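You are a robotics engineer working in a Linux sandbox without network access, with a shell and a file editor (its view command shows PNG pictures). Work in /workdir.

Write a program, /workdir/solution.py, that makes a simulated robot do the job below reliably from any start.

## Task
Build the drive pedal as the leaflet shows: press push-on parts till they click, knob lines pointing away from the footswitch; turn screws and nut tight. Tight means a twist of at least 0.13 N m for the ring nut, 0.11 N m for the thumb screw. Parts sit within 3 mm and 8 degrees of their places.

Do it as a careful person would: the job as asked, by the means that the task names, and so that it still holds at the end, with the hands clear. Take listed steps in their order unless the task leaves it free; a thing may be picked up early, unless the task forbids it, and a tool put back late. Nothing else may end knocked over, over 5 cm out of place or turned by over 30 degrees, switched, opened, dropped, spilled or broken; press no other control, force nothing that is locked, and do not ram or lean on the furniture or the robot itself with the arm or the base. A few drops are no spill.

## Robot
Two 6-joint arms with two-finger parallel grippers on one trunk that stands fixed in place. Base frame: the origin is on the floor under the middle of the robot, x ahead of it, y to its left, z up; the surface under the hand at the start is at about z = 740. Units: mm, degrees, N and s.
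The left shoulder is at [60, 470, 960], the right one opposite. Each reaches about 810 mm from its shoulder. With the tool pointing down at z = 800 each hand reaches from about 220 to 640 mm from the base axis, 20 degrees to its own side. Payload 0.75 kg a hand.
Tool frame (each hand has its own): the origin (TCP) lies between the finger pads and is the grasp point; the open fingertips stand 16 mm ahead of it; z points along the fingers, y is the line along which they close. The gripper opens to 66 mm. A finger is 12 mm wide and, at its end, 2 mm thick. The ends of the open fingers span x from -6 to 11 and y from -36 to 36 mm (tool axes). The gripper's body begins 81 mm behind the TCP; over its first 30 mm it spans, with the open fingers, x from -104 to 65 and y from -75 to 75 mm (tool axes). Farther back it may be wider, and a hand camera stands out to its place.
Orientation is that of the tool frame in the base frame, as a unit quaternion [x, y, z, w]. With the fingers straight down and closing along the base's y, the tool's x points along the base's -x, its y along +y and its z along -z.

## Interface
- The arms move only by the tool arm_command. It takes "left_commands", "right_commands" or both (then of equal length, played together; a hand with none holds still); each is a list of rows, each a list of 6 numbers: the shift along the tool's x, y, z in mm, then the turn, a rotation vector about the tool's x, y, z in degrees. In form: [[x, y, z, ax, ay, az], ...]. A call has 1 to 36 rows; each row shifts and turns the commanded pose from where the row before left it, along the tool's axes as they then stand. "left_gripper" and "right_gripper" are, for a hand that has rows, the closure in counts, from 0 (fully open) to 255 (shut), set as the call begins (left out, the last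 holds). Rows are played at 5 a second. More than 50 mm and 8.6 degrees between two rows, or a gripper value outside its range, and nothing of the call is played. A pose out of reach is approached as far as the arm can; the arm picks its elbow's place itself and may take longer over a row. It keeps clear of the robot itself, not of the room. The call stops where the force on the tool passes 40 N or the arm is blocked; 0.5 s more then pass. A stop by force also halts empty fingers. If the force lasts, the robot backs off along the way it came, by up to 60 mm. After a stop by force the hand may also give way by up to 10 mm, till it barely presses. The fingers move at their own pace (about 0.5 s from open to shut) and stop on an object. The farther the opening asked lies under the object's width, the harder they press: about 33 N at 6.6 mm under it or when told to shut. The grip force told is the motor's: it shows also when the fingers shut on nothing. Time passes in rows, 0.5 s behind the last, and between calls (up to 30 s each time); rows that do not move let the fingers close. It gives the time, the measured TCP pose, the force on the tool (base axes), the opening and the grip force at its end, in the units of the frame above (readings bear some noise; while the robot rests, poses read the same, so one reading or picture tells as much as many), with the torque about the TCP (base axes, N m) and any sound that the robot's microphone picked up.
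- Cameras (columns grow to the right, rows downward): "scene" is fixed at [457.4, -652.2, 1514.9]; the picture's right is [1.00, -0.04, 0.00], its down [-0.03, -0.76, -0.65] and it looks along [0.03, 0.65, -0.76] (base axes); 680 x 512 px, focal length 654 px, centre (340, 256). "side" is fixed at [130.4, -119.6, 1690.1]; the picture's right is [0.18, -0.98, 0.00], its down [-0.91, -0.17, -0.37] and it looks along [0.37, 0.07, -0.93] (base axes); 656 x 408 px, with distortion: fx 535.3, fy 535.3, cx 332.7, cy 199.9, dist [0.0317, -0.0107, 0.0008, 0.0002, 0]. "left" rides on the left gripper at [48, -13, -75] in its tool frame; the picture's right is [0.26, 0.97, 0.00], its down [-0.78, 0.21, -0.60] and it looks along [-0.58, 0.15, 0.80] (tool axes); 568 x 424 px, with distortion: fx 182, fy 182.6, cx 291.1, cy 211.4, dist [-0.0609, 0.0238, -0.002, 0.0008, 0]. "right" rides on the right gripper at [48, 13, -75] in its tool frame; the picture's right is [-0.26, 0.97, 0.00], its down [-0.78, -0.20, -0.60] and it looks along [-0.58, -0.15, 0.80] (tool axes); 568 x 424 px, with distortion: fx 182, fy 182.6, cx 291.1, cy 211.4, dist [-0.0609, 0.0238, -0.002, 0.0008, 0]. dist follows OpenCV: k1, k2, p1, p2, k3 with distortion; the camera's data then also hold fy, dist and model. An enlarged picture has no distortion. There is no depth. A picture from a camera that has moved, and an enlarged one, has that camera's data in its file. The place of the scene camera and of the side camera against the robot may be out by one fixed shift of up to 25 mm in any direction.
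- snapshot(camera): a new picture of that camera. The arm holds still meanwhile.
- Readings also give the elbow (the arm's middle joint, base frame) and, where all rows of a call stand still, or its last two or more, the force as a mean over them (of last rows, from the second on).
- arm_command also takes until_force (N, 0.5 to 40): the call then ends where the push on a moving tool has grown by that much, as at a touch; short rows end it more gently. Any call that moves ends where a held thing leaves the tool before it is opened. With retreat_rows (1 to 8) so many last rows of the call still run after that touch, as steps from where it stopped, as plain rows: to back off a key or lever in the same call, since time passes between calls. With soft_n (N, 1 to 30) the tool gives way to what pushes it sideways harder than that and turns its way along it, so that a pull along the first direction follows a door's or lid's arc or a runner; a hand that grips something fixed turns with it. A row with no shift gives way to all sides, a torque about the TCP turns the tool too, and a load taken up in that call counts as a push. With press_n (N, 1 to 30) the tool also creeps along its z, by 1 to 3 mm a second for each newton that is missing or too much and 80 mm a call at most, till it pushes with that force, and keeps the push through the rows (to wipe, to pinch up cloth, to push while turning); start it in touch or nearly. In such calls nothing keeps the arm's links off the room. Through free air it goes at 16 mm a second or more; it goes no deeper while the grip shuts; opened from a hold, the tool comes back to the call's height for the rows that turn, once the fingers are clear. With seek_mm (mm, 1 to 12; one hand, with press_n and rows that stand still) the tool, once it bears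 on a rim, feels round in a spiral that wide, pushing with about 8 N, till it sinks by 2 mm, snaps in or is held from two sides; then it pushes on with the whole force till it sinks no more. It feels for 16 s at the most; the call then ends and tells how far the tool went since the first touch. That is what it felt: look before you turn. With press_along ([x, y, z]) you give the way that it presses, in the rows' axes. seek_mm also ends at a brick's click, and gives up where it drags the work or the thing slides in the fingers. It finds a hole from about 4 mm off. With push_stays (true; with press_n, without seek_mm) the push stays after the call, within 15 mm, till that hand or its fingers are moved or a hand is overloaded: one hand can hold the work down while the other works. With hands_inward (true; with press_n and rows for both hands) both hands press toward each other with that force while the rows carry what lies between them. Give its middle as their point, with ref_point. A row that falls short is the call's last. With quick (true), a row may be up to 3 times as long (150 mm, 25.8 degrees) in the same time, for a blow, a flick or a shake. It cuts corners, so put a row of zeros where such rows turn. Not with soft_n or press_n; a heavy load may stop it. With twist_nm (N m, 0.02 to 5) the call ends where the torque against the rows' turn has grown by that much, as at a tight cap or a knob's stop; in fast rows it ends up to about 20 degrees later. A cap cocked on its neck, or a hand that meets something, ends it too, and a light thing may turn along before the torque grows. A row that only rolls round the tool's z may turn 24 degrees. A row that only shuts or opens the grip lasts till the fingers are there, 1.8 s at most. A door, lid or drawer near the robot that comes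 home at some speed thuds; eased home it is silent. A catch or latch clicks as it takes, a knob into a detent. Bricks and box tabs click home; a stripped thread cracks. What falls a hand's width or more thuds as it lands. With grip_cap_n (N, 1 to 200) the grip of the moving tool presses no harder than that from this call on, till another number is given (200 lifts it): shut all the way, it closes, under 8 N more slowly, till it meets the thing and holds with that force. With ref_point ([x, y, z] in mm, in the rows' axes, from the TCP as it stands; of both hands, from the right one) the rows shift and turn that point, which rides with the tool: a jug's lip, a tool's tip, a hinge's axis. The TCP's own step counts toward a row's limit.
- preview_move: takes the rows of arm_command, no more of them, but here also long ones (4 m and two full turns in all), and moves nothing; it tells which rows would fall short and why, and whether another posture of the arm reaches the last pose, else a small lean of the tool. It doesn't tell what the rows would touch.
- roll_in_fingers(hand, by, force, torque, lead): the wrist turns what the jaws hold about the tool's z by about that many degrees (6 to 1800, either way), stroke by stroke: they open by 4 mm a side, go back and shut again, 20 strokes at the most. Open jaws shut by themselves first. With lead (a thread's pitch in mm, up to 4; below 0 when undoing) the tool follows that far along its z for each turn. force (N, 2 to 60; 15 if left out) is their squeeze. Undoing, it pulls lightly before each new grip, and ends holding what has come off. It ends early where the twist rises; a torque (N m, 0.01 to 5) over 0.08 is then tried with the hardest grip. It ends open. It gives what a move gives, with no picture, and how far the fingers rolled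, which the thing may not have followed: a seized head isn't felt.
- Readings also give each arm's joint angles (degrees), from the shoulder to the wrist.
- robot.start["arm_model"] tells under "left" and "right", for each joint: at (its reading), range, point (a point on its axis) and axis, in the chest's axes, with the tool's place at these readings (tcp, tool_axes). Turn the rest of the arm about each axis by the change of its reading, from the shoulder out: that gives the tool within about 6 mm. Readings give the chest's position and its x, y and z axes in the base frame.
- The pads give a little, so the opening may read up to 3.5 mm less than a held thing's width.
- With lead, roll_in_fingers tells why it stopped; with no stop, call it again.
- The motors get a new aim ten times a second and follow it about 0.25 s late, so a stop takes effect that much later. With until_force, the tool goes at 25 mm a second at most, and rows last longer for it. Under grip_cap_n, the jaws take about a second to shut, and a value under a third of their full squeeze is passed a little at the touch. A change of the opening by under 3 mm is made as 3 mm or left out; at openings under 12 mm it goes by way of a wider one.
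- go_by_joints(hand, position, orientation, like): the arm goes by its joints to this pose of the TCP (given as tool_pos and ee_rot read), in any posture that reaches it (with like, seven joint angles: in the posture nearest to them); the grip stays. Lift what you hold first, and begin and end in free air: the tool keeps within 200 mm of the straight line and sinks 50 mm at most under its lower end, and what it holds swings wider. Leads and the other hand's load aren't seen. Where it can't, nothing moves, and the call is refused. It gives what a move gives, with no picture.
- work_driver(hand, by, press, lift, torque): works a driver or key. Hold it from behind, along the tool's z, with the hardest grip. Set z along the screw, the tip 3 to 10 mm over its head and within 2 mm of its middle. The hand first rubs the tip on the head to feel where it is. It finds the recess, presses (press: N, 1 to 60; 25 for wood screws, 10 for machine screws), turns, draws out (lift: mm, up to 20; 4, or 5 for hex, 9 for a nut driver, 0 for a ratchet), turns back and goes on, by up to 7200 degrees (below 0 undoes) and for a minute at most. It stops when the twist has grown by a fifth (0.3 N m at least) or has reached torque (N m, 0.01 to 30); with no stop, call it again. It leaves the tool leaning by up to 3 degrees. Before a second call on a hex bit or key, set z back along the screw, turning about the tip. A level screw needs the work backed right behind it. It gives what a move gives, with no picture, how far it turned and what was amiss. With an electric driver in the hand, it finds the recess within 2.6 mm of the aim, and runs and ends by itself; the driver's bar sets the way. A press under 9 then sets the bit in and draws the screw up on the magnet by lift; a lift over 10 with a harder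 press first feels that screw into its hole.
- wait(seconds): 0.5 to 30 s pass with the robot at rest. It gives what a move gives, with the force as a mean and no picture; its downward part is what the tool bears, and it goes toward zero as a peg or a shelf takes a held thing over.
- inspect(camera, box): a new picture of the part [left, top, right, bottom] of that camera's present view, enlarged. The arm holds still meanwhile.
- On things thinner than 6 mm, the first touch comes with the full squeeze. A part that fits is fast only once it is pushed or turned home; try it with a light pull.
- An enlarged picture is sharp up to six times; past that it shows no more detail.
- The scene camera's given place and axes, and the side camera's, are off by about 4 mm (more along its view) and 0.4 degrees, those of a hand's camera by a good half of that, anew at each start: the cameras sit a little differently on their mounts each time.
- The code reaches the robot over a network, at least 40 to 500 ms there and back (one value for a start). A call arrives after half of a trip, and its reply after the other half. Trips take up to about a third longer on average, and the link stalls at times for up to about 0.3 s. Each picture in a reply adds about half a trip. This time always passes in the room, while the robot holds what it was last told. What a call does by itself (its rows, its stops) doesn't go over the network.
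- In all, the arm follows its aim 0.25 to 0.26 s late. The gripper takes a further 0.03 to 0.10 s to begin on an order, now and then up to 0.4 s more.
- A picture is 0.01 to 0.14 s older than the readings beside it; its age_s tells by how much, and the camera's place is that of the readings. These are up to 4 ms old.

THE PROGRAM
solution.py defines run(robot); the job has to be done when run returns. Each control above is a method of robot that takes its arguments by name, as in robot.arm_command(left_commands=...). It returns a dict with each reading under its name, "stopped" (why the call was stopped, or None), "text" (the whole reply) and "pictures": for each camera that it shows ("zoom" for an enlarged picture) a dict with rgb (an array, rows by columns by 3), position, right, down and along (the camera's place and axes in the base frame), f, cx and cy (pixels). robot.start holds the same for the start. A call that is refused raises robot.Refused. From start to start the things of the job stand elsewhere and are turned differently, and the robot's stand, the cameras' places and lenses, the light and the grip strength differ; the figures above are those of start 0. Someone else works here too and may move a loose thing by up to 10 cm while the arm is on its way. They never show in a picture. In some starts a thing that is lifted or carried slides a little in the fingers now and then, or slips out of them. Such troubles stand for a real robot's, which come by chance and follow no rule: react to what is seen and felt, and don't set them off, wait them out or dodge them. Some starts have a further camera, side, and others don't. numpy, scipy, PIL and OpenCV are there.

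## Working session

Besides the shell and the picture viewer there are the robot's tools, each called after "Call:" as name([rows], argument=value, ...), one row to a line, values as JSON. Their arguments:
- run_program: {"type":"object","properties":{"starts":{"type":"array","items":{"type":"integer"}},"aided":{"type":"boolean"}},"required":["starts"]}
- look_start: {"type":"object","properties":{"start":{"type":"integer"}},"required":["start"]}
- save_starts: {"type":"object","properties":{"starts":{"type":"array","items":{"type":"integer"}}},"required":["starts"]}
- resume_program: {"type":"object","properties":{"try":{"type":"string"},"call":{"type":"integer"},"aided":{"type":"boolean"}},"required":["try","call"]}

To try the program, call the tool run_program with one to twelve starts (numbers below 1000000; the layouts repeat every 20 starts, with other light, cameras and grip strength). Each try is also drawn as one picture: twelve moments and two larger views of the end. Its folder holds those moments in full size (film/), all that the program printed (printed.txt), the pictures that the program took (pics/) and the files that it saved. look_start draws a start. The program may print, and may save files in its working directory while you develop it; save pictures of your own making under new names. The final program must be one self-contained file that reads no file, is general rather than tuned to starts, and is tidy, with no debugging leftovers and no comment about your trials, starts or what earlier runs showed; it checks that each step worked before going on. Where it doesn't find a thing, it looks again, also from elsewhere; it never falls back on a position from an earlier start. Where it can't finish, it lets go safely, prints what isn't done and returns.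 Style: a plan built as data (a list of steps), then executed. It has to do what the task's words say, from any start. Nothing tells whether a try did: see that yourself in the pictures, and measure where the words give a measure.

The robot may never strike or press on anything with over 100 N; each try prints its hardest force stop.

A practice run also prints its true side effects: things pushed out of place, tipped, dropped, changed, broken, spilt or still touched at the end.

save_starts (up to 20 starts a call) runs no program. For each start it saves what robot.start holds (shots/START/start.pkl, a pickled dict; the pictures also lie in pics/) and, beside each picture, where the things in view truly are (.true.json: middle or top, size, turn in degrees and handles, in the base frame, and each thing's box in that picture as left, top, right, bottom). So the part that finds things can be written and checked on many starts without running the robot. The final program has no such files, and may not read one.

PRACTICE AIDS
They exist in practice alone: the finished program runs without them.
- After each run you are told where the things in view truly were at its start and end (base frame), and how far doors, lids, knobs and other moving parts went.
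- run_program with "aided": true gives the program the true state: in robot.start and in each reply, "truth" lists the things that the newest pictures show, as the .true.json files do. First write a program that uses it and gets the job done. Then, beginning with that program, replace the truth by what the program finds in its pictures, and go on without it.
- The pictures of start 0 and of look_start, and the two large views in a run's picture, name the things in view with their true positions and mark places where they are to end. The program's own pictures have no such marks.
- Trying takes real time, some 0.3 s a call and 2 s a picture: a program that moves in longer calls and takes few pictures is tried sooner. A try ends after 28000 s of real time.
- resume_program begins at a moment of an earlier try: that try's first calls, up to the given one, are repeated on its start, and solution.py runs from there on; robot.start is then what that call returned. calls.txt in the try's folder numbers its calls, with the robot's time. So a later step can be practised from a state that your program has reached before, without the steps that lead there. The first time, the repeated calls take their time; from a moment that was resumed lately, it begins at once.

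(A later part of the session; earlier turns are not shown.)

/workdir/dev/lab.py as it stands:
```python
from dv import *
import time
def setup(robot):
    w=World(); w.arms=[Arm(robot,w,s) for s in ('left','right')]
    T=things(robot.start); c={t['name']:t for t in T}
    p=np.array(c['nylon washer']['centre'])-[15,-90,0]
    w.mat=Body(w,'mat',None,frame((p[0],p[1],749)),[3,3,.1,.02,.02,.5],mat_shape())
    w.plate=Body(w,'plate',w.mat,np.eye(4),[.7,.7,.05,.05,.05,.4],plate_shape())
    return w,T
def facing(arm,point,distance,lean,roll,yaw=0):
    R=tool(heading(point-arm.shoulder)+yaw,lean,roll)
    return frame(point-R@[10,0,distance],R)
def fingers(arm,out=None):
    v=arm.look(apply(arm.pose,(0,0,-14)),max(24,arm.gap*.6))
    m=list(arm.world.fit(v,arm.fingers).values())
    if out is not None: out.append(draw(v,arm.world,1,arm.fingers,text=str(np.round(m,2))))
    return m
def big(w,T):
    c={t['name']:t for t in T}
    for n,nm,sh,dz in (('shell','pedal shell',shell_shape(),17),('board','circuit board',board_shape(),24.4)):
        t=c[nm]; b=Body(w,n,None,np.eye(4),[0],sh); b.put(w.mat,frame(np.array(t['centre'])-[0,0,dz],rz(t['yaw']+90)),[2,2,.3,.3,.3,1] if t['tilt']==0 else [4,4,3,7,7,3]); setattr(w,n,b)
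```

```bash
cd /workdir && wc -l dev/*.py tools/*.py solution.py && cat dev/geom.py dev/shape.py
```

```text
  250 dev/arm.py
   36 dev/arm0.py
   18 dev/dv.py
  108 dev/geom.py
   49 dev/kin.py
   21 dev/lab.py
  140 dev/models.py
  141 dev/motion.py
  171 dev/shape.py
  205 dev/vis.py
  120 dev/world.py
   36 tools/bundle.py
   29 tools/fing.py
   13 tools/fing2.py
   42 tools/fing3.py
   19 tools/fric.py
   78 tools/geofit.py
   56 tools/handfit.py
   47 tools/kinfit.py
    9 tools/m2.py
   11 tools/montage.py
   16 tools/ortho.py
   17 tools/plot.py
   23 tools/replay.py
   17 tools/sheet.py
   43 tools/tri.py
   17 tools/truths.py
   26 solution.py
 1758 total
import functools
import itertools
import math

import cv2
import numpy as np
from scipy.spatial import ConvexHull
from scipy.spatial.transform import Rotation

# ---------------------------------------------------------------- geometry (mm, degrees)

DEG = np.pi / 180
EX, EY, EZ = np.eye(3)


def turn(vector):
    return cv2.Rodrigues(np.asarray(vector, float) * DEG)[0]


def turn_vector(rotation):
    return Rotation.from_matrix(rotation).as_rotvec() / DEG


def rx(angle):
    c, s = math.cos(angle * DEG), math.sin(angle * DEG)
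    return np.array([[1, 0, 0], [0, c, -s], [0, s, c]])


def ry(angle):
    c, s = math.cos(angle * DEG), math.sin(angle * DEG)
    return np.array([[c, 0, s], [0, 1, 0], [-s, 0, c]])


def rz(angle):
    c, s = math.cos(angle * DEG), math.sin(angle * DEG)
    return np.array([[c, -s, 0], [s, c, 0], [0, 0, 1]])


def frame(position=(0, 0, 0), rotation=None):
    pose = np.eye(4)
    pose[:3, 3] = position
    if rotation is not None:
        pose[:3, :3] = rotation
    return pose


def inverse(pose):
    return frame(-pose[:3, :3].T @ pose[:3, 3], pose[:3, :3].T)


def apply(pose, points):
    return np.asarray(points, float) @ pose[:3, :3].T + pose[:3, 3]


def shifted(pose, shift):
    return frame(pose[:3, 3] + shift, pose[:3, :3])


def nudged(pose, step, pivot=None):
    """The pose after a shift and a turn about the pivot (or its own origin), both in the outer axes."""
    pivot, rotation = pose[:3, 3] if pivot is None else pivot, turn(step[3:])
    return frame(pivot + step[:3] + rotation @ (pose[:3, 3] - pivot), rotation @ pose[:3, :3])


def difference(pose, other):
    return np.r_[pose[:3, 3] - other[:3, 3], turn_vector(pose[:3, :3] @ other[:3, :3].T)]


def norm(vector):
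    return float(np.linalg.norm(vector))


def unit(vector):
    return np.asarray(vector, float) / (np.linalg.norm(vector, axis=-1, keepdims=True) + 1e-12)


def wrap(angle, period=360):
    return (angle + period / 2) % period - period / 2


def heading(vector):
    return np.arctan2(vector[1], vector[0]) / DEG


def along(angle):
    return np.array([np.cos(angle * DEG), np.sin(angle * DEG), 0])


def angle_between(a, b):
    return np.arccos(np.clip(unit(a) @ unit(b), -1, 1)) / DEG


def aligning(a, b):
    """The shortest rotation that takes direction a to direction b."""
    axis = np.cross(a, b)
    if norm(axis) < 1e-9:
        axis = np.cross(a, [0.3, 0.5, 0.8])
    return turn(unit(axis) * angle_between(a, b))


def sphere(count):
    """Directions spread evenly over the sphere."""
    z, angle = 1 - (2 * np.arange(count) + 1) / count, np.arange(count) * 2.39996323
    return np.c_[np.sqrt(1 - z * z) * np.cos(angle), np.sqrt(1 - z * z) * np.sin(angle), z]


def grid(*axes):
    return np.stack(np.meshgrid(*axes, indexing='ij'), -1).reshape(-1, len(axes))
from geom import *  # DEV


# ---------------------------------------------------------------- shapes

VIEWPOINTS = sphere(400)


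class Shape:
    """A rigid thing as the edges that a camera sees of it and the solids that it is made of."""

    def __init__(self, spacing=2.0):
        self.spacing = spacing
        self.points, self.tangents = np.zeros((0, 3)), np.zeros((0, 3))
        self.mantles = np.zeros((0, 5))
        self.rods, self.blocks, self.hulls = np.zeros((0, 5)), np.zeros((0, 6)), []
        self.low, self.high = np.full(3, np.inf), np.full(3, -np.inf)
        self.sketches = {}
        self.tags, self.mtags, self.tag = [], [], ''  # DEV

    @property
    def middle(self):
        return (self.low + self.high) / 2

    @property
    def reach(self):
        return norm(self.high - self.low) / 2

    def include(self, corners):
        self.low, self.high = np.min([self.low, *corners], 0), np.max([self.high, *corners], 0)
        return self

    def edge(self, points, tangents):
        self.points = np.vstack([self.points, points])
        self.tangents = np.vstack([self.tangents, np.broadcast_to(tangents, points.shape)])
        self.tags += [self.tag] * len(points)  # DEV
        return self

    def line(self, a, b):
        a, b = np.array(a, float), np.array(b, float)
        self.tag = f'line {a.round(1).tolist()} {b.round(1).tolist()}'  # DEV
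        count = max(2, int(norm(b - a) / self.spacing))
        return self.edge(a + np.outer((np.arange(count) + 0.5) / count, b - a), unit(b - a))

    def circle(self, x, y, z, radius):
        self.tag = f'circle {x},{y},{z},{radius}'  # DEV
        angles = np.linspace(0, 2 * np.pi, int(np.clip(radius * 9 / self.spacing, 14, 64)), endpoint=False)
        c, s = np.cos(angles), np.sin(angles)
        return self.edge(np.c_[x + radius * c, y + radius * s, z + 0 * c], np.c_[-s, c, 0 * c])

    def core(self, x, y, radius, low, high):
        """An upright cylinder that shows no edges."""
        self.rods = np.vstack([self.rods, [x, y, radius, low, high]])
        return self.include([(x - radius, y - radius, low), (x + radius, y + radius, high)])

    def rod(self, x, y, radius, low, high, bevel=0.0, foot=True, top=True):
        """An upright cylinder with a bevelled top."""
        count = max(2, int((high - low - bevel) / (0.7 * self.spacing)))
        levels = low + (np.arange(count) + 0.5) / count * (high - low - bevel)
        self.mantles = np.vstack([self.mantles] + [[x, y, z, radius, side] for z in levels for side in (1, -1)])
        self.mtags += [f'mantle {x},{y},{low}-{high},{radius}'] * (2 * count)  # DEV
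        self.core(x, y, radius, low, high - bevel)
        if foot:
            self.circle(x, y, low, radius)
        if top:
            self.circle(x, y, high - bevel, radius)
        if top and bevel:
            self.circle(x, y, high, radius - bevel).core(x, y, radius - bevel, low, high)
        return self

    def box(self, x0, x1, y0, y1, low, high):
        """A box that shows no edges."""
        self.blocks = np.vstack([self.blocks, [x0, y0, low, x1, y1, high]])
        return self.include([(x0, y0, low), (x1, y1, high)])

    def block(self, x0, x1, y0, y1, low, high, corner=0.0, foot=True):
        """A box whose upright edges are rounded."""
        for z in (low, high) if foot else (high,):
            for y in (y0, y1) if x1 - x0 > 3 else ():
                self.line((x0 + corner, y, z), (x1 - corner, y, z))
            for x in (x0, x1) if y1 - y0 > 3 else ():
                self.line((x, y0 + corner, z), (x, y1 - corner, z))
        return self.box(x0, x1, y0, y1, low, high)

    def hull(self, corners):
        """A convex solid that shows no edges."""
        self.hulls.append(np.unique(ConvexHull(corners).equations.round(6), axis=0))
        return self.include(corners)

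    def outline(self, eye):
        """The edge points that the eye sees, the cylinders' sides among them, and their directions."""
        towards = eye[:2] - self.mantles[:, :2]
        distance = np.linalg.norm(towards, axis=1) + 1e-9
        radius, side = self.mantles[:, 3], self.mantles[:, 4]
        angle = np.arctan2(towards[:, 1], towards[:, 0]) + side * np.arccos(np.minimum(radius / distance, 1))
        sides = self.mantles[:, :3] + np.c_[radius * np.cos(angle), radius * np.sin(angle), 0 * angle]
        points = np.vstack([self.points, sides])
        tangents = np.vstack([self.tangents, np.tile(EZ, (len(sides), 1))])
        across = np.linalg.norm(np.cross(tangents, unit(eye - points)), axis=1)
        seen = ~self.hides(points, eye) & (across > (np.arange(len(points)) * 0.618034) % 1)
        self.seen = np.flatnonzero(seen)  # DEV
        return points[seen], tangents[seen]

    def sketch(self, viewpoint, count=72):
        """A fixed number of outline points and directions, as seen from one of the standard viewpoints."""
        if viewpoint not in self.sketches:
            points, tangents = self.outline(self.middle + 250 * VIEWPOINTS[viewpoint])
            chosen = np.linspace(0, len(points) - 1, count).astype(int)
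            self.sketches[viewpoint] = np.stack([points[chosen], tangents[chosen]])
        return self.sketches[viewpoint]

    def skin(self, spacing, grow=0.0):
        """Points all over the boxes and cylinders."""
        points = []
        for box in self.blocks:
            low, high = box[:3] - grow, box[3:] + grow
            inside = grid(*[np.linspace(a, b, int((b - a) / spacing) + 2) for a, b in zip(low, high)])
            points.append(inside[((inside == low) | (inside == high)).any(1)])
        for x, y, radius, low, high in self.rods:
            z, angle = grid(np.linspace(low, high, int((high - low) / spacing) + 2), np.arange(0, 6.28, spacing / radius)).T
            points.append(np.c_[x + (radius + grow) * np.cos(angle), y + (radius + grow) * np.sin(angle), z])
        return np.vstack(points)

    def top_at(self, x, y):
        """The height of the highest box or cylinder over that place."""
        boxes = self.blocks[(self.blocks[:, :2] < (x, y)).all(1) & (self.blocks[:, 3:5] > (x, y)).all(1), 5]
        rods = self.rods[np.hypot(self.rods[:, 0] - x, self.rods[:, 1] - y) < self.rods[:, 2], 4]
        return max([*boxes, *rods], default=-np.inf)

    def hides(self, points, eye, grow=-0.15):
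        """Which of the points lie behind one of the solids."""
        ray = eye - points
        ray = np.where(np.abs(ray) < 1e-9, 1e-9, ray)
        hidden = np.zeros(len(points), bool)
        a, b = (self.low - grow - points) / ray, (self.high + grow - points) / ray
        near = np.maximum(np.minimum(a, b).max(1), 0) < np.minimum(np.maximum(a, b).min(1), 1)
        points, ray = points[near], ray[near]
        if len(self.blocks) and len(points):
            a = (self.blocks[None, :, :3] - grow - points[:, None]) / ray[:, None]
            b = (self.blocks[None, :, 3:] + grow - points[:, None]) / ray[:, None]
            enter, leave = np.minimum(a, b).max(2), np.maximum(a, b).min(2)
            hidden[near] |= (np.maximum(enter, 0) < np.minimum(leave, 1)).any(1)
        if len(self.rods) and len(points):
            x, y = points[:, :1] - self.rods[:, 0], points[:, 1:2] - self.rods[:, 1]
            flat = (ray[:, :2] ** 2).sum(1, keepdims=True)
            middle = -(x * ray[:, :1] + y * ray[:, 1:2]) / flat
            half = np.sqrt(np.maximum(middle ** 2 - (x * x + y * y - (self.rods[:, 2] + grow) ** 2) / flat, 0))
            a = (self.rods[:, 3] - grow - points[:, 2:]) / ray[:, 2:]
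            b = (self.rods[:, 4] + grow - points[:, 2:]) / ray[:, 2:]
            enter = np.maximum(np.maximum(middle - half, np.minimum(a, b)), 0)
            hidden[near] |= (enter < np.minimum(np.minimum(middle + half, np.maximum(a, b)), 1)).any(1)
        for planes in self.hulls if len(points) else ():
            slope = ray @ planes[:, :3].T + 1.7e-11
            cut = (grow - planes[:, 3] - points @ planes[:, :3].T) / slope
            hidden[near] |= np.where(slope < 0, cut, 0).max(1).clip(0) < np.where(slope > 0, cut, 1).min(1).clip(None, 1)
        return hidden

    def clearance(self, points, limit):
        """How far the nearest of the points is from the solids, up to the limit."""
        points = points[((points > self.low - limit) & (points < self.high + limit)).all(1)]
        nearest = limit
        if len(points) and len(self.blocks):
            gaps = np.maximum(self.blocks[:, :3] - points[:, None], points[:, None] - self.blocks[:, 3:])
            nearest = min(nearest, gaps.max(2).min())
        if len(points) and len(self.rods):
            aside = np.hypot(points[:, :1] - self.rods[:, 0], points[:, 1:2] - self.rods[:, 1]) - self.rods[:, 2]
            above = np.maximum(self.rods[:, 3] - points[:, 2:], points[:, 2:] - self.rods[:, 4])
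            nearest = min(nearest, np.maximum(aside, above).min())
        for planes in self.hulls if len(points) else ():
            nearest = min(nearest, (points @ planes[:, :3].T + planes[:, 3]).max(1).min())
        return nearest
```

```bash
cd /workdir && cat dev/models.py dev/vis.py
```

```text
from shape import *  # DEV


# ---------------------------------------------------------------- the kit and the hands

TABLE, MAT_TOP = 740.0, 749.0
RACK_HOLES = [(85, -70 - 38 * i) for i in range(6)]
SCREW_HOLES = [(15, -203), (15, -249)]
PEGS = [(15, -90), (15, -145)]
POTS = [(26, 0), (47, -14.5), (47, 14.5)]


def mat_shape():
    s = Shape(3.0).block(-115, 115, -280, 280, -9, -0.4, 10)
    for sign in (-1, 1):
        s.block(sign * 106 - 5, sign * 106 + 5, -15, 15, 0, 4.5, 1, foot=False)
        for side in (-1, 1):
            s.block(sign * 70 - 10, sign * 70 + 10, side * 37 - 5, side * 37 + 5, 0, 5.6, 1, foot=False)
    s.block(72, 98, -275, -55, 0, 12, 2).block(2, 28, -264, -188, 0, 13.9, 2)
    for x, y in RACK_HOLES:
        s.circle(x, y, 12.1, 2.6)
    for x, y in SCREW_HOLES:
        s.circle(x, y, 14, 2.85)
    for x, y in PEGS:
        s.core(x, y, 8, 0, 8).core(x, y, 5.5, 0, 12)
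    return s


def plate_shape():
    s = Shape().block(-100, 100, -31, 31, 0, 6.8, 5, foot=False)
    for x in (-90, 90):
        s.circle(x, 0, 6.85, 2.8)
    for x, y in [(-37, -19), (-37, 19), (2, -9), (2, 9), (68, -19), (68, 19), (72, 0)]:
        s.rod(x, y, 3.45, 7.2, 13, 0.5)
    for x, y in [(-37, 19), (72, 0)]:
        s.rod(x, y, 1.75, 13, 21, 0.7, foot=False)
    for x in (-77.3, -48.7):
        s.block(x - 0.75, x + 0.75, -16, 16, 7.1, 11.5)
    return s.block(-74, -52, -26.5, -25.05, 7.1, 20).block(-74, -52, 25.05, 26.5, 7.1, 12.8)


def board_shape():
    s = Shape().block(-61, 61, -25, 25, 0, 2, 2, foot=False)
    for x in (-26, -1):
        for y in (-18, 0, 18):
            s.rod(x, y, 5.52, 2.3, 6.9).circle(x, y, 7.1, 2.5)
    s.circle(57, 0, 2, 2.13).circle(-52, 19, 2, 2.13)
    s.rod(-49, 0, 9, 2.4, 25, 0.6).rod(-49, 0, 5.9, 25.1, 37.5, 0.5).rod(-49, 0, 4.4, 37.5, 48.8, 0.9, foot=False)
    for x, y in POTS:
        s.rod(x, y, 6.9, 2.4, 15.8, 0.5).rod(x, y, 2.96, 15.8, 40.8, 0.95, foot=False)
    return s


def shell_shape():
    s = Shape().block(-80.8, 80.8, -29, 29, 0, 33.8, 4)
    for sign in (-1, 1):
        s.block(sign * 90 - 9, sign * 90 + 9, -15, 15, 0, 2.5, 2, foot=False).circle(sign * 90, 0, 2.6, 3.25)
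    s.circle(-34, 0, 33.9, 6.37).circle(-11, 0, 33.9, 4.2)
    for x, y in POTS:
        s.circle(x + 15, y, 33.9, 3.6)
    return s


def battery_shape():
    s = Shape(1.2).block(-13, 13, -22, 24, 0, 17, 1)
    for x in (-13, 13):
        s.line((x, -10, 0), (x, -10, 17))
        for y in (-22, 24):
            s.line((x, y, 1), (x, y, 16))
    for z in (0, 17):
        s.line((-13, -10, z), (13, -10, z))
    return s.box(-10, 10, -24, -22, 5, 12)


def transistor_shape():
    return Shape(0.7).rod(0, 0, 4.9, 0, 0.9).rod(0, 0, 4.4, 0.9, 11, 0.9, foot=False).core(0, 0, 2, -5, 0)


def capacitor_shape():
    return Shape(0.7).rod(0, 0, 5, 1, 15, 1).circle(0, 0, 0, 4).core(0, 0, 4, 0, 1).core(0, 0, 2, -5, 0)


def lamp_shape():
    return Shape(0.7).rod(0, 0, 4, 0, 13).rod(0, 0, 3.6, 13, 23, 1.5, foot=False).core(0, 0, 2, -5, 0)


def screw_shape():
    return Shape(0.7).rod(0, 0, 7.9, 0, 12, 0.8).rod(0, 0, 2.4, -7, 0, top=False).core(0, 0, 1.5, -8, 0)


def washer_shape():
    return Shape(1.0).rod(0, 0, 11, 0, 3).circle(0, 0, 3, 6.4)


def nut_shape():
    return Shape(1.0).rod(0, 0, 9.9, 0, 8, 0.5).circle(0, 0, 8, 6.2)


def knob_shape():
    return Shape(0.9).rod(0, 0, 8.9, 0, 17, 0.9).circle(0, 0, 0, 3.3)


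def cap_shape():
    return Shape(1.0).rod(0, 0, 11, 0, 10).circle(0, 0, 0, 4.8).core(0, 0, 6, 10, 11.5)


def finger_section(depth):
    """The x and y bounds of a finger, so far behind its tip; y counts from the tip's inner edge."""
    return -4.9 - 0.37 * depth, 5 + 0.197 * depth, -0.12 + 0.102 * depth, 1.4 + 0.448 * depth


def finger_corners(depth, side):
    x0, x1, y0, y1 = finger_section(depth)
    return np.array([(x, side * y, -depth) for x, y in ((x0, y0), (x1, y0), (x1, y1), (x0, y1))])


def finger_shape(side):
    tip, knee = finger_corners(0, side), finger_corners(53, side)
    s = Shape(0.7).hull(np.vstack([tip, knee])).line(tip[0], tip[1]).line(tip[2], tip[3])
    for k in range(4):
        s.line(tip[k], finger_corners(38, side)[k])
    return s.hull(np.vstack([knee, grid((-30, 25), (5.6 * side, 32 * side), (-62, -97))]))


def palm_shape():
    s = Shape().box(-45, 40, -75, 75, -130, -96).box(-108, -45, -36, 36, -150, -96).box(40, 62, -45, 45, -130, -96)
    return s.box(-60, 50, -50, 50, -215, -130)


def room_shape():
    """The table, and the robot's own trunk."""
    return Shape().box(130, 950, -660, 540, TABLE - 40, TABLE).box(-100, 185, -700, 700, TABLE, 833)


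def leaflet_shape():
    s, top = Shape(5.0), np.array([149, 0, 258])
    s.line((0, -212, 0), (0, 212, 0)).line(top - 212 * EY, top + 212 * EY)
    for y in (-212, 212):
        s.line(y * EY, top + y * EY)
    return s.hull([corner + y * EY for corner in (0 * top, top, 180 * EX) for y in (-212, 212)])
from models import *  # DEV


# ---------------------------------------------------------------- pictures

def camera_pose(picture):
    u, _, v = np.linalg.svd(np.array([picture['right'], picture['down'], picture['along']], float).T)
    return frame(picture['position'], u @ v)


class View:
    """An undistorted picture and the camera that took it."""

    def __init__(self, picture, camera):
        self.rgb, self.camera, self.pose = picture['rgb'], camera, camera.pose
        self.height, self.width = self.rgb.shape[:2]
        self.focal = np.array([picture['f'], picture.get('fy', picture['f'])], float)
        self.centre = np.array([picture['cx'], picture['cy']], float) - 0.5
        self.cache = {}

    @property
    def eye(self):
        return self.pose[:3, 3]

    def project(self, points):
        local = (points - self.eye) @ self.pose[:3, :3]
        return local[..., :2] / np.maximum(local[..., 2:], 1e-3) * self.focal + self.centre

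    def scale(self, point):
        """Pixels for each millimetre at that point."""
        return self.focal[0] / max((point - self.eye) @ self.pose[:3, 2], 10.0)

    def rays(self, pixels):
        flat = (np.asarray(pixels, float) - self.centre) / self.focal
        return np.concatenate([flat, np.ones_like(flat[..., :1])], -1) @ self.pose[:3, :3].T

    def on_level(self, pixels, z):
        rays = self.rays(pixels)
        return self.eye + rays * (z - self.eye[2]) / np.minimum(rays[..., 2:], -1e-3)

    def inside(self, pixels, margin=4):
        return ((pixels > margin) & (pixels < np.array([self.width, self.height]) - 1 - margin)).all(-1)

    def normals(self, points, tangents):
        """The pixels of edge points, and the edges' normals in the picture."""
        pixels = self.project(points)
        run = unit(self.project(points + 0.1 * tangents) - pixels)
        return pixels, np.stack([-run[..., 1], run[..., 0]], -1)

    def slopes(self, points, normals, pivot):
        """How each point moves along its normal when it is shifted, or turned about the pivot."""
        local = (points - self.eye) @ self.pose[:3, :3]
        scaled = normals * self.focal / local[:, 2:]
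        shift = np.c_[scaled, -(scaled * local[:, :2]).sum(1) / local[:, 2]] @ self.pose[:3, :3].T
        return np.c_[shift, np.cross(points - pivot, shift) * DEG]

    def smooth(self, blur):
        if blur not in self.cache:
            self.cache[blur] = cv2.GaussianBlur(np.sqrt(self.rgb.astype(np.float32) + 6) * 16, (0, 0), blur)
        return self.cache[blur]

    def sample(self, pixels, blur):
        pixels = pixels.astype(np.float32)
        return cv2.remap(self.smooth(blur), pixels[..., 0], pixels[..., 1], cv2.INTER_LINEAR,
                         borderMode=cv2.BORDER_REPLICATE)

    def lookup(self, pixels):
        """The places of pixels in the flattened picture."""
        u = np.clip(pixels[..., 0] + 0.5, 0, self.width - 1).astype(np.int32)
        return u + self.width * np.clip(pixels[..., 1] + 0.5, 0, self.height - 1).astype(np.int32)

    def ridges(self):
        """The picture's sharp edges as thin lines, and the direction of their normals."""
        if 'ridges' not in self.cache:
            image = self.smooth(1.0)
            gx, gy = cv2.Sobel(image, -1, 1, 0), cv2.Sobel(image, -1, 0, 1)
            xx, yy, xy = [cv2.transform(a, np.ones((1, 3))) for a in (gx * gx, gy * gy, gx * gy)]
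            angle, size = 0.5 * np.arctan2(2 * xy, xx - yy), np.sqrt(xx + yy)
            floor = max(16.0, 2.6 * float(np.median(size)))
            thin = cv2.Canny((size * np.cos(angle)).astype(np.int16), (size * np.sin(angle)).astype(np.int16),
                             floor, 2 * floor, L2gradient=True) > 0
            self.cache['ridges'] = thin & (size > 0.9 * cv2.GaussianBlur(size, (0, 0), 3) + 0.25 * floor), angle / DEG
        return self.cache['ridges']

    def edge_scores(self, pixels, normals, spread):
        """How well each of these outline points lies on an edge of its direction (0 to 1)."""
        if 'distances' not in self.cache:
            thin, angle = self.ridges()
            maps = np.array([cv2.distanceTransform((~thin | (np.abs(wrap(angle - 22.5 * k, 180)) > 22)).astype(np.uint8),
                                                   cv2.DIST_L2, 3) for k in range(8)])
            maps = np.minimum(4 * maps, 254).astype(np.uint8)
            maps[:, [0, -1]] = maps[:, :, [0, -1]] = 255
            self.cache['distances'] = maps.ravel()
        table = np.r_[np.exp(-0.5 * (np.arange(255) / 4 / spread) ** 2), 0.2].astype(np.float32)
        kind = np.rint(np.arctan2(normals[..., 1], normals[..., 0]) / (22.5 * DEG)).astype(np.int32) % 8
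        return table[self.cache['distances'][self.lookup(pixels) + kind * self.width * self.height]]

    def edges_near(self, pixels, normals, reach):
        """Along each normal, the places and strengths of the clearest edges."""
        stride = max(1.0, reach / 12)
        blur = 0.7 if stride < 1.3 else round(1.2 * stride) / 2
        count = int(reach / stride) + 2
        steps = np.arange(-count, count + 1) * stride
        line = pixels[:, None] + steps[None, :, None] * normals[:, None]
        aside = np.c_[normals[:, 1], -normals[:, 0]][:, None] * 1.5 * stride
        rows = [self.sample(line + k * aside, blur) for k in (-1, 0, 1)]
        profile = sum(rows) / 3
        slope = np.linalg.norm(profile[:, 2:] - profile[:, :-2], axis=2)
        cross = np.linalg.norm(rows[2] - rows[0], axis=2)[:, 2:-2] / 1.5
        before, here, after = slope[:, :-2], slope[:, 1:-1], slope[:, 2:]
        peak = (here > before) & (here >= after) & (cross < 0.7 * here) & self.inside(line[:, 2:-2], 1)
        places = steps[2:-2] + stride * 0.5 * (before - after) / np.minimum(before - 2 * here + after, -1e-6)
        strength = np.where(peak, here, 0)
        best = np.argsort(-strength, axis=1)[:, :5]
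        strength = np.take_along_axis(strength, best, 1)
        return np.take_along_axis(places, best, 1), strength ** 2 / (strength ** 2 + 10.0 ** 2)

    def open_to(self, points, veils):
        """Which of the points are in the picture and hidden by none of the veils (shape, pose, growth)."""
        keep = self.inside(self.project(points))
        for shape, back, grow in veils:
            keep[keep] = ~shape.hides(apply(back, points[keep]), apply(back, self.eye), grow)
        return keep

    def outline(self, shape, pose, veils=(), most=700):
        """The shape's edge points that this view shows, and their directions, in the base frame."""
        points, tangents = shape.outline(apply(inverse(pose), self.eye))
        points = apply(pose, points)
        keep = np.flatnonzero(self.open_to(points, veils))
        if len(keep) > most:
            keep = keep[np.linspace(0, len(keep) - 1, most).astype(int)]
        self.keep = shape.seen[keep]  # DEV
        return points[keep], tangents[keep] @ pose[:3, :3].T


def match(offsets, places, strengths, sigma):
    """The likeliest edge for each point: its distance, its weight and how good a match it is."""
    gaps = places - offsets[:, None]
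    likely = strengths * np.exp(-0.5 * (gaps / sigma) ** 2)
    best = likely.argmax(1)[:, None]
    top = np.take_along_axis(likely, best, 1)[:, 0]
    return np.take_along_axis(gaps, best, 1)[:, 0], top * top / (likely.sum(1) + 0.05) / (top + 0.05), top


class Outlines:
    """The edges of several bodies in a view, and how they move when each body shifts and turns about its pivot."""

    def __init__(self, view, items, step):
        pixels, normals, slopes, self.owners = [], [], [], []
        for k, (shape, pose, pivot, veils) in enumerate(items):
            own = slice(6 * k, 6 * k + 6)
            points, tangents = view.outline(shape, nudged(pose, step[own], pivot), veils)
            places, across = view.normals(points, tangents)
            moves = np.zeros((len(points), 2, len(step)))
            for axis in range(2):
                moves[:, axis, own] = view.slopes(points, np.tile(np.eye(2)[axis], (len(points), 1)), pivot + step[own][:3])
            pixels.append(places), normals.append(across), slopes.append(moves), self.owners.append(np.full(len(points), k))
        self.pixels, self.normals, self.moves, self.owners = map(np.concatenate, (pixels, normals, slopes, self.owners))
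        self.slopes = (self.moves * self.normals[:, :, None]).sum(1)


def rough_step(view, outlines, cover):
    """The motion, out of those that the covariance allows, that best lays the outlines on edges."""
    chosen = np.linspace(0, len(outlines.pixels) - 1, min(len(outlines.pixels), 220)).astype(int)
    pixels, normals = outlines.pixels[chosen].astype(np.float32), outlines.normals[chosen]
    values, vectors = np.linalg.eigh(cover)
    root = vectors * np.sqrt(values.clip(0))
    _, sizes, ways = np.linalg.svd(outlines.slopes[chosen] @ root / math.sqrt(len(chosen)), full_matrices=False)
    doubt = norm(sizes)
    if doubt < 1.3:
        return np.zeros(len(cover)), doubt
    sizes = sizes[:max((sizes > 0.5).sum(), 2)]
    root = root @ ways[:len(sizes)].T
    moves = (outlines.moves[chosen] @ root).reshape(-1, len(sizes)).T.astype(np.float32)
    random = np.random.default_rng(0)
    tries = 1.25 * random.normal(size=(int(np.clip(300 * doubt, 600, 9000)), len(sizes)))
    for spread in np.geomspace(max(doubt / 4, 2), 1.5, 5 if doubt < 6 else 8):
        moved = pixels + (tries.astype(np.float32) @ moves).reshape(len(tries), -1, 2)
        scores = view.edge_scores(moved, normals, spread).mean(1) - 0.003 * (tries ** 2).sum(1)
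        best = tries[np.argsort(-scores)[:40]]
        tries = np.vstack([best, np.repeat(best, 20, 0) + random.normal(size=(800, len(sizes))) * np.minimum(0.55 * spread / sizes, 0.5)])
    return root @ best[0], doubt


def fit_outlines(view, items, cover, search=True):
    """Moves shapes onto the picture's edges: the motions, what is learnt of them, and the shares that matched."""
    step, doubt = np.zeros(len(cover)), 6.0
    outlines = Outlines(view, items, step)
    if search and len(outlines.pixels):
        step, doubt = rough_step(view, outlines, cover)
    for reach in (9, 5, 4) if doubt > 1.3 else (5, 4):
        start = step
        if step.any():
            outlines = Outlines(view, items, step)
        if len(outlines.pixels) < 12:
            return step, 0 * cover, np.zeros(len(items))
        slopes = outlines.slopes
        places, strengths = view.edges_near(outlines.pixels, outlines.normals, reach)
        for sigma in np.geomspace(reach / 2.5, max(reach / 5, 0.9), 4):
            gaps, weights, matched = match(slopes @ (step - start), places, strengths, sigma)
            weights = weights / 2
            learnt = slopes.T @ (slopes * weights[:, None])
            step = cover @ np.linalg.solve(np.eye(len(step)) + learnt @ cover, slopes.T @ (weights * (gaps + slopes @ step)))
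    counts = np.bincount(outlines.owners, minlength=len(items))
    return step, learnt, np.bincount(outlines.owners, matched, len(items)) / np.maximum(counts, 10)
```

```bash
cd /workdir && cat dev/world.py dev/motion.py
```

```text
from vis import *  # DEV


# ---------------------------------------------------------------- what is known of the poses

class Body:
    """A frame that rides on its parent. Its place there is six numbers of the world's estimate."""

    def __init__(self, world, name, parent, local, doubt, shape=None):
        self.world, self.name, self.shape = world, name, shape
        self.index = slice(len(world.cover), len(world.cover) + 6)
        world.cover = np.pad(world.cover, (0, 6))
        world.bodies.append(self)
        self.known = True
        self.attach(parent, local, doubt)

    def attach(self, parent, local, doubt):
        """Sets the place anew, with standard errors along and about the parent's axes."""
        self.parent, self.local = parent, np.array(local, float)
        self.world.cover[self.index] = self.world.cover[:, self.index] = 0
        self.loosen(doubt)

    def put(self, parent, pose, doubt):
        self.attach(parent, pose if parent is None else inverse(parent.pose) @ pose, doubt)

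    def loosen(self, doubt):
        self.world.cover[self.index, self.index] += np.diag(np.square(np.repeat(doubt, 6 // len(doubt))))

    @property
    def pose(self):
        return self.local if self.parent is None else self.parent.pose @ self.local

    @property
    def middle(self):
        return apply(self.pose, self.shape.middle)

    def slopes(self, pivot):
        """The body's shift at the pivot and its turn, for each number of the estimate."""
        if self.parent is None:
            slopes, axes = np.zeros((6, len(self.world.cover))), np.eye(3)
        else:
            slopes, axes = self.parent.slopes(pivot), self.parent.pose[:3, :3]
        swing = np.cross(axes.T, pivot - self.pose[:3, 3]).T * DEG
        slopes[:, self.index] = np.block([[axes, swing], [np.zeros((3, 3)), axes]])
        return slopes

    def correct(self, step):
        self.local = nudged(self.local, step)


class World:
    """All poses, the arms' errors and the cameras' mounts, as one Gaussian estimate."""

    def __init__(self):
        self.cover, self.bodies, self.arms = np.zeros((0, 0)), [], []
        self.reply, self.stopped = None, None
        self.room = Body(self, 'room', None, np.eye(4), [0], room_shape())
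        self.verbose, self.views = 1, []  # DEV

    def hear(self, reply):
        self.reply = reply
        for arm in self.arms:
            arm.read(reply)
        return reply

    def fade(self, body, keep, doubt):
        """Lets a small error that changes with the posture become partly unknown again."""
        body.local = nudged(np.eye(4), keep * difference(body.local, np.eye(4)))
        self.cover[body.index] *= keep
        self.cover[:, body.index] *= keep
        body.loosen(doubt * math.sqrt(1 - keep * keep))

    def solids(self, *but):
        return [body for body in self.bodies if body.shape is not None and body.known and body not in but]

    def veils(self, view, *but):
        """What may hide an edge in this view; the fingers with a margin, but not the camera's own mount."""
        return [(body.shape, inverse(body.pose), 0.6 if body.shape.hulls else -0.15) for body in self.solids(self.room, *but)
                if body.shape.clearance(apply(inverse(body.pose), view.eye[None]), 12.0) >= 12]

    def doubt(self, body, other, pivot):
        """The covariance of one body's shift and turn against another."""
        slopes = body.slopes(pivot) - other.slopes(pivot)
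        return slopes @ self.cover @ slopes.T

    def learn(self, slopes, cover, step, learnt):
        """Takes in that the motion with these slopes and this covariance was found to be the step."""
        gain = self.cover @ slopes.T
        change = gain @ np.linalg.solve(cover, step)
        self.cover = self.cover - gain @ learnt @ np.linalg.solve(np.eye(len(step)) + cover @ learnt, gain.T)
        self.cover = (self.cover + self.cover.T) / 2
        for body in self.bodies:
            body.correct(change[body.index])
        for arm in self.arms:
            arm.joints.loosen([0.04 * norm(change[arm.joints.index])])

    def fit(self, view, bodies, least=0.42):
        """Corrects the estimate by the bodies' edges in the view; tells for those in sight how well they matched."""
        items, slopes, floors, shares = {}, {}, {}, {}
        for body in bodies:
            veils = self.veils(view, body)
            points = view.outline(body.shape, body.pose, veils)[0]
            if len(points) >= 20:
                pivot = points.mean(0)
                items[body] = body.shape, body.pose, pivot, veils
                slopes[body] = body.slopes(pivot) - view.camera.slopes(pivot)
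                floors[body] = np.repeat([0.08, 0.03 + 4 / math.sqrt(((points - pivot) ** 2).sum(1).mean())], 3)
        while items:
            rows = np.vstack([slopes[body] for body in items])
            cover = rows @ self.cover @ rows.T + np.diag(np.concatenate([floors[body] for body in items]) ** 2)
            step, learnt, matched = fit_outlines(view, list(items.values()), cover)
            surprise = step @ np.linalg.solve(cover, step)
            shares.update(zip(items, matched * (surprise < 40 + 12 * len(items))))
            self.last = ' '.join(f'{b.name}:{m:.2f}/{norm(s[:3]):.1f}' for b, m, s in zip(items, matched, step.reshape(-1, 6))) + f' chi {surprise:.0f}'  # DEV
            if min(shares[body] for body in items) >= least:
                self.learn(rows, cover, step, learnt)
                view.pose = view.camera.pose
                break
            del items[list(items)[matched.argmin()]]
        return shares
from arm import *  # DEV


# ---------------------------------------------------------------- moving among the things

CRUISE = 840.0
SIGHT = unit((-0.17, 0, 1))
STANCES = np.array([rz(way) @ ry(180 - lean) @ rz(roll + way) for lean in (0, 15, 30, 45, 60)
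                    for way in range(0, 360, 30 if lean else 360) for roll in range(0, 360, 30)])
PACE = np.array([1.6, 1.6, 1.4, 0.9, 1, 0.7])


@functools.cache
def finger_skin():
    points = []
    for depth in np.r_[np.arange(0, 24, 1.5), np.arange(24, 97, 4)]:
        corners = finger_corners(min(depth, 68), 1) + 0.02 * depth * np.array([(-1, 0, 0), (1, 0, 0), (1, 1, 0), (-1, 1, 0)])
        corners[:, 2] = -depth
        for a, b in zip(corners, np.roll(corners, 1, 0)):
            points += list(np.linspace(a, b, int(norm(b - a) / (1.5 + depth / 15)) + 1, endpoint=False))
    return np.array(points)


@functools.cache
def skin_of(shape, spacing, grow=0.0):
    return shape.skin(spacing, grow)


def hand_skin(arm, gap, loaded=True):
    """Points on the fingers, the palm and what the hand holds, in the hand's frame."""
    finger = finger_skin() + EY * gap / 2
    points = [finger, finger * (1, -1, 1), skin_of(arm.hand.shape, 11, 4)]
    if loaded and arm.held:
        points.append(apply(arm.held.local, skin_of(arm.held.shape, 3)))
    return np.vstack(points)


def clearance(world, points, but=(), limit=8.0):
    """How far these points keep from all that is known."""
    low, high = points.min(0), points.max(0)
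    for body in world.solids(*but):
        if norm(np.maximum(np.maximum(low - body.middle, body.middle - high), 0)) < body.shape.reach + limit:
            limit = body.shape.clearance(apply(inverse(body.pose), points), limit)
    return limit


def hand_clearance(arm, pose, gap, but=(), loaded=True, limit=8.0):
    own = (arm.hand, *arm.fingers, arm.held)
    return clearance(arm.world, apply(pose, hand_skin(arm, gap, loaded)), (*own, *but), limit)


def sweep(start, end):
    return [start + (end - start) * share for share in eased(np.abs((end - start) * PACE).max(), 8.0)]


def hoisted(arm, q, skin):
    """The posture with the hand raised as far as it must be to pass over the things."""
    pose = arm.pose_at(q)
    lack = CRUISE - apply(pose, skin)[:, 2].min()
    for inward in np.arange(0, 60, 3) if lack > 0 else ():
        raised = arm.postures(shifted(pose, lack * EZ + inward * unit((arm.shoulder - pose[:3, 3]) * (1, 1, 0))))
        if raised[2] > LOWEST[2] - 6:
            return q + wrap(raised - q)
    return q


def travel(arm, goal, opening=None, within=None):
    """Takes the hand to the goal: directly if the way is free, else up, across and down."""
    end = arm.postures(goal)
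    if not leeway(end) > -4:
        raise Trouble('a place is out of reach')
    gap = max(arm.gap, opening or 0)
    path = sweep(arm.q, end)
    probes = np.linspace(arm.q, end, int(np.abs((end - arm.q) * PACE).max() / 2) + 2)
    if any(hand_clearance(arm, arm.pose_at(q), gap, limit=13) < 12 for q in probes):
        skin = hand_skin(arm, gap)
        up, over = hoisted(arm, arm.q, skin), hoisted(arm, end, skin)
        path = arm.straight(arm.pose_at(up), 25) + [hoisted(arm, q, skin) for q in sweep(up, over)]
        path += arm.straight(goal, 18, arm.pose_at(over))
    arm.follow(path or [end], opening)
    if within:
        arm.settle(goal, within)


def rest_pose(arm):
    return frame(arm.shoulder * (1, 0.93, 0) + (270, 0, 900), ry(180))


def retire(arm):
    if norm(arm.pose[:3, 3] - rest_pose(arm)[:3, 3]) > 25:
        travel(arm, rest_pose(arm))


def effort(arm, q):
    """How unwelcome postures are: far from the present one, near a limit or near full stretch."""
    return (np.abs((q - arm.q) * PACE).max(-1) / 100 + np.maximum(10 - leeway(q), 0) / 5
            + np.maximum(45 - q[..., 2], 0) / 15)


def viewpoint(arm, point, distance, way=-EZ, unlike=(), but=(), size=6.0):
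    """A hand pose whose camera sees the point freely, about along the given way and not along the unlike ones."""
    rays = STANCES @ SIGHT
    marks = point + size * np.array([(0, 0, 0), (1, 0, 0), (-1, 0, 0), (0, 1, 0), (0, -1, 0)])
    others = arm.world.solids(arm.world.room, arm.hand, *arm.fingers, arm.held, *but)
    choices = []
    for stretch in (1, 1.25, 1.6):
        poses = np.tile(np.eye(4), (len(STANCES), 1, 1))
        poses[:, :3, :3] = STANCES
        poses[:, :3, 3] = point - stretch * distance * rays - STANCES @ arm.camera.local[:3, 3]
        q = arm.postures(poses)
        cost = effort(arm, q) + np.arccos((rays @ unit(way)).clip(-1, 1)) / DEG / 15 + 5 * (stretch - 1)
        for other in unlike:
            cost += np.maximum(35 - np.arccos((rays @ unit(other)).clip(-1, 1)) / DEG, 0) / 4
        choices += [(cost[k], poses[k]) for k in np.flatnonzero((leeway(q) > 2) & (poses[:, 2, 3] > MAT_TOP + 38))]
    best = (np.inf, None)
    for cost, pose in sorted(choices, key=lambda choice: choice[0])[:150]:
        if cost < best[0] and hand_clearance(arm, pose, arm.gap, limit=17) >= 16:
            eye, hidden = apply(pose, arm.camera.local[:3, 3]), np.zeros(len(marks), bool)
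            for body in others:
                back = inverse(body.pose)
                hidden |= body.shape.hides(apply(back, marks), apply(back, eye))
            if cost + 6 * hidden.mean() < best[0]:
                best = cost + 6 * hidden.mean(), pose
    return best


def behold(arms, point, distance, radius, **wishes):
    """Brings the handiest camera to the point and takes a picture."""
    choices = [(*viewpoint(arm, point, distance, **wishes), arm) for arm in arms]
    _, pose, arm = min(choices, key=lambda choice: choice[0] + (norm(choice[2].pose[:3, 3] - rest_pose(choice[2])[:3, 3]) < 25))
    if pose is None:
        raise Trouble('a place cannot be looked at')
    make_room(arm)
    travel(arm, pose)
    return arm.look(point, radius)


def make_room(arm):
    for other in arm.world.arms:
        if other is not arm:
            retire(other)
```

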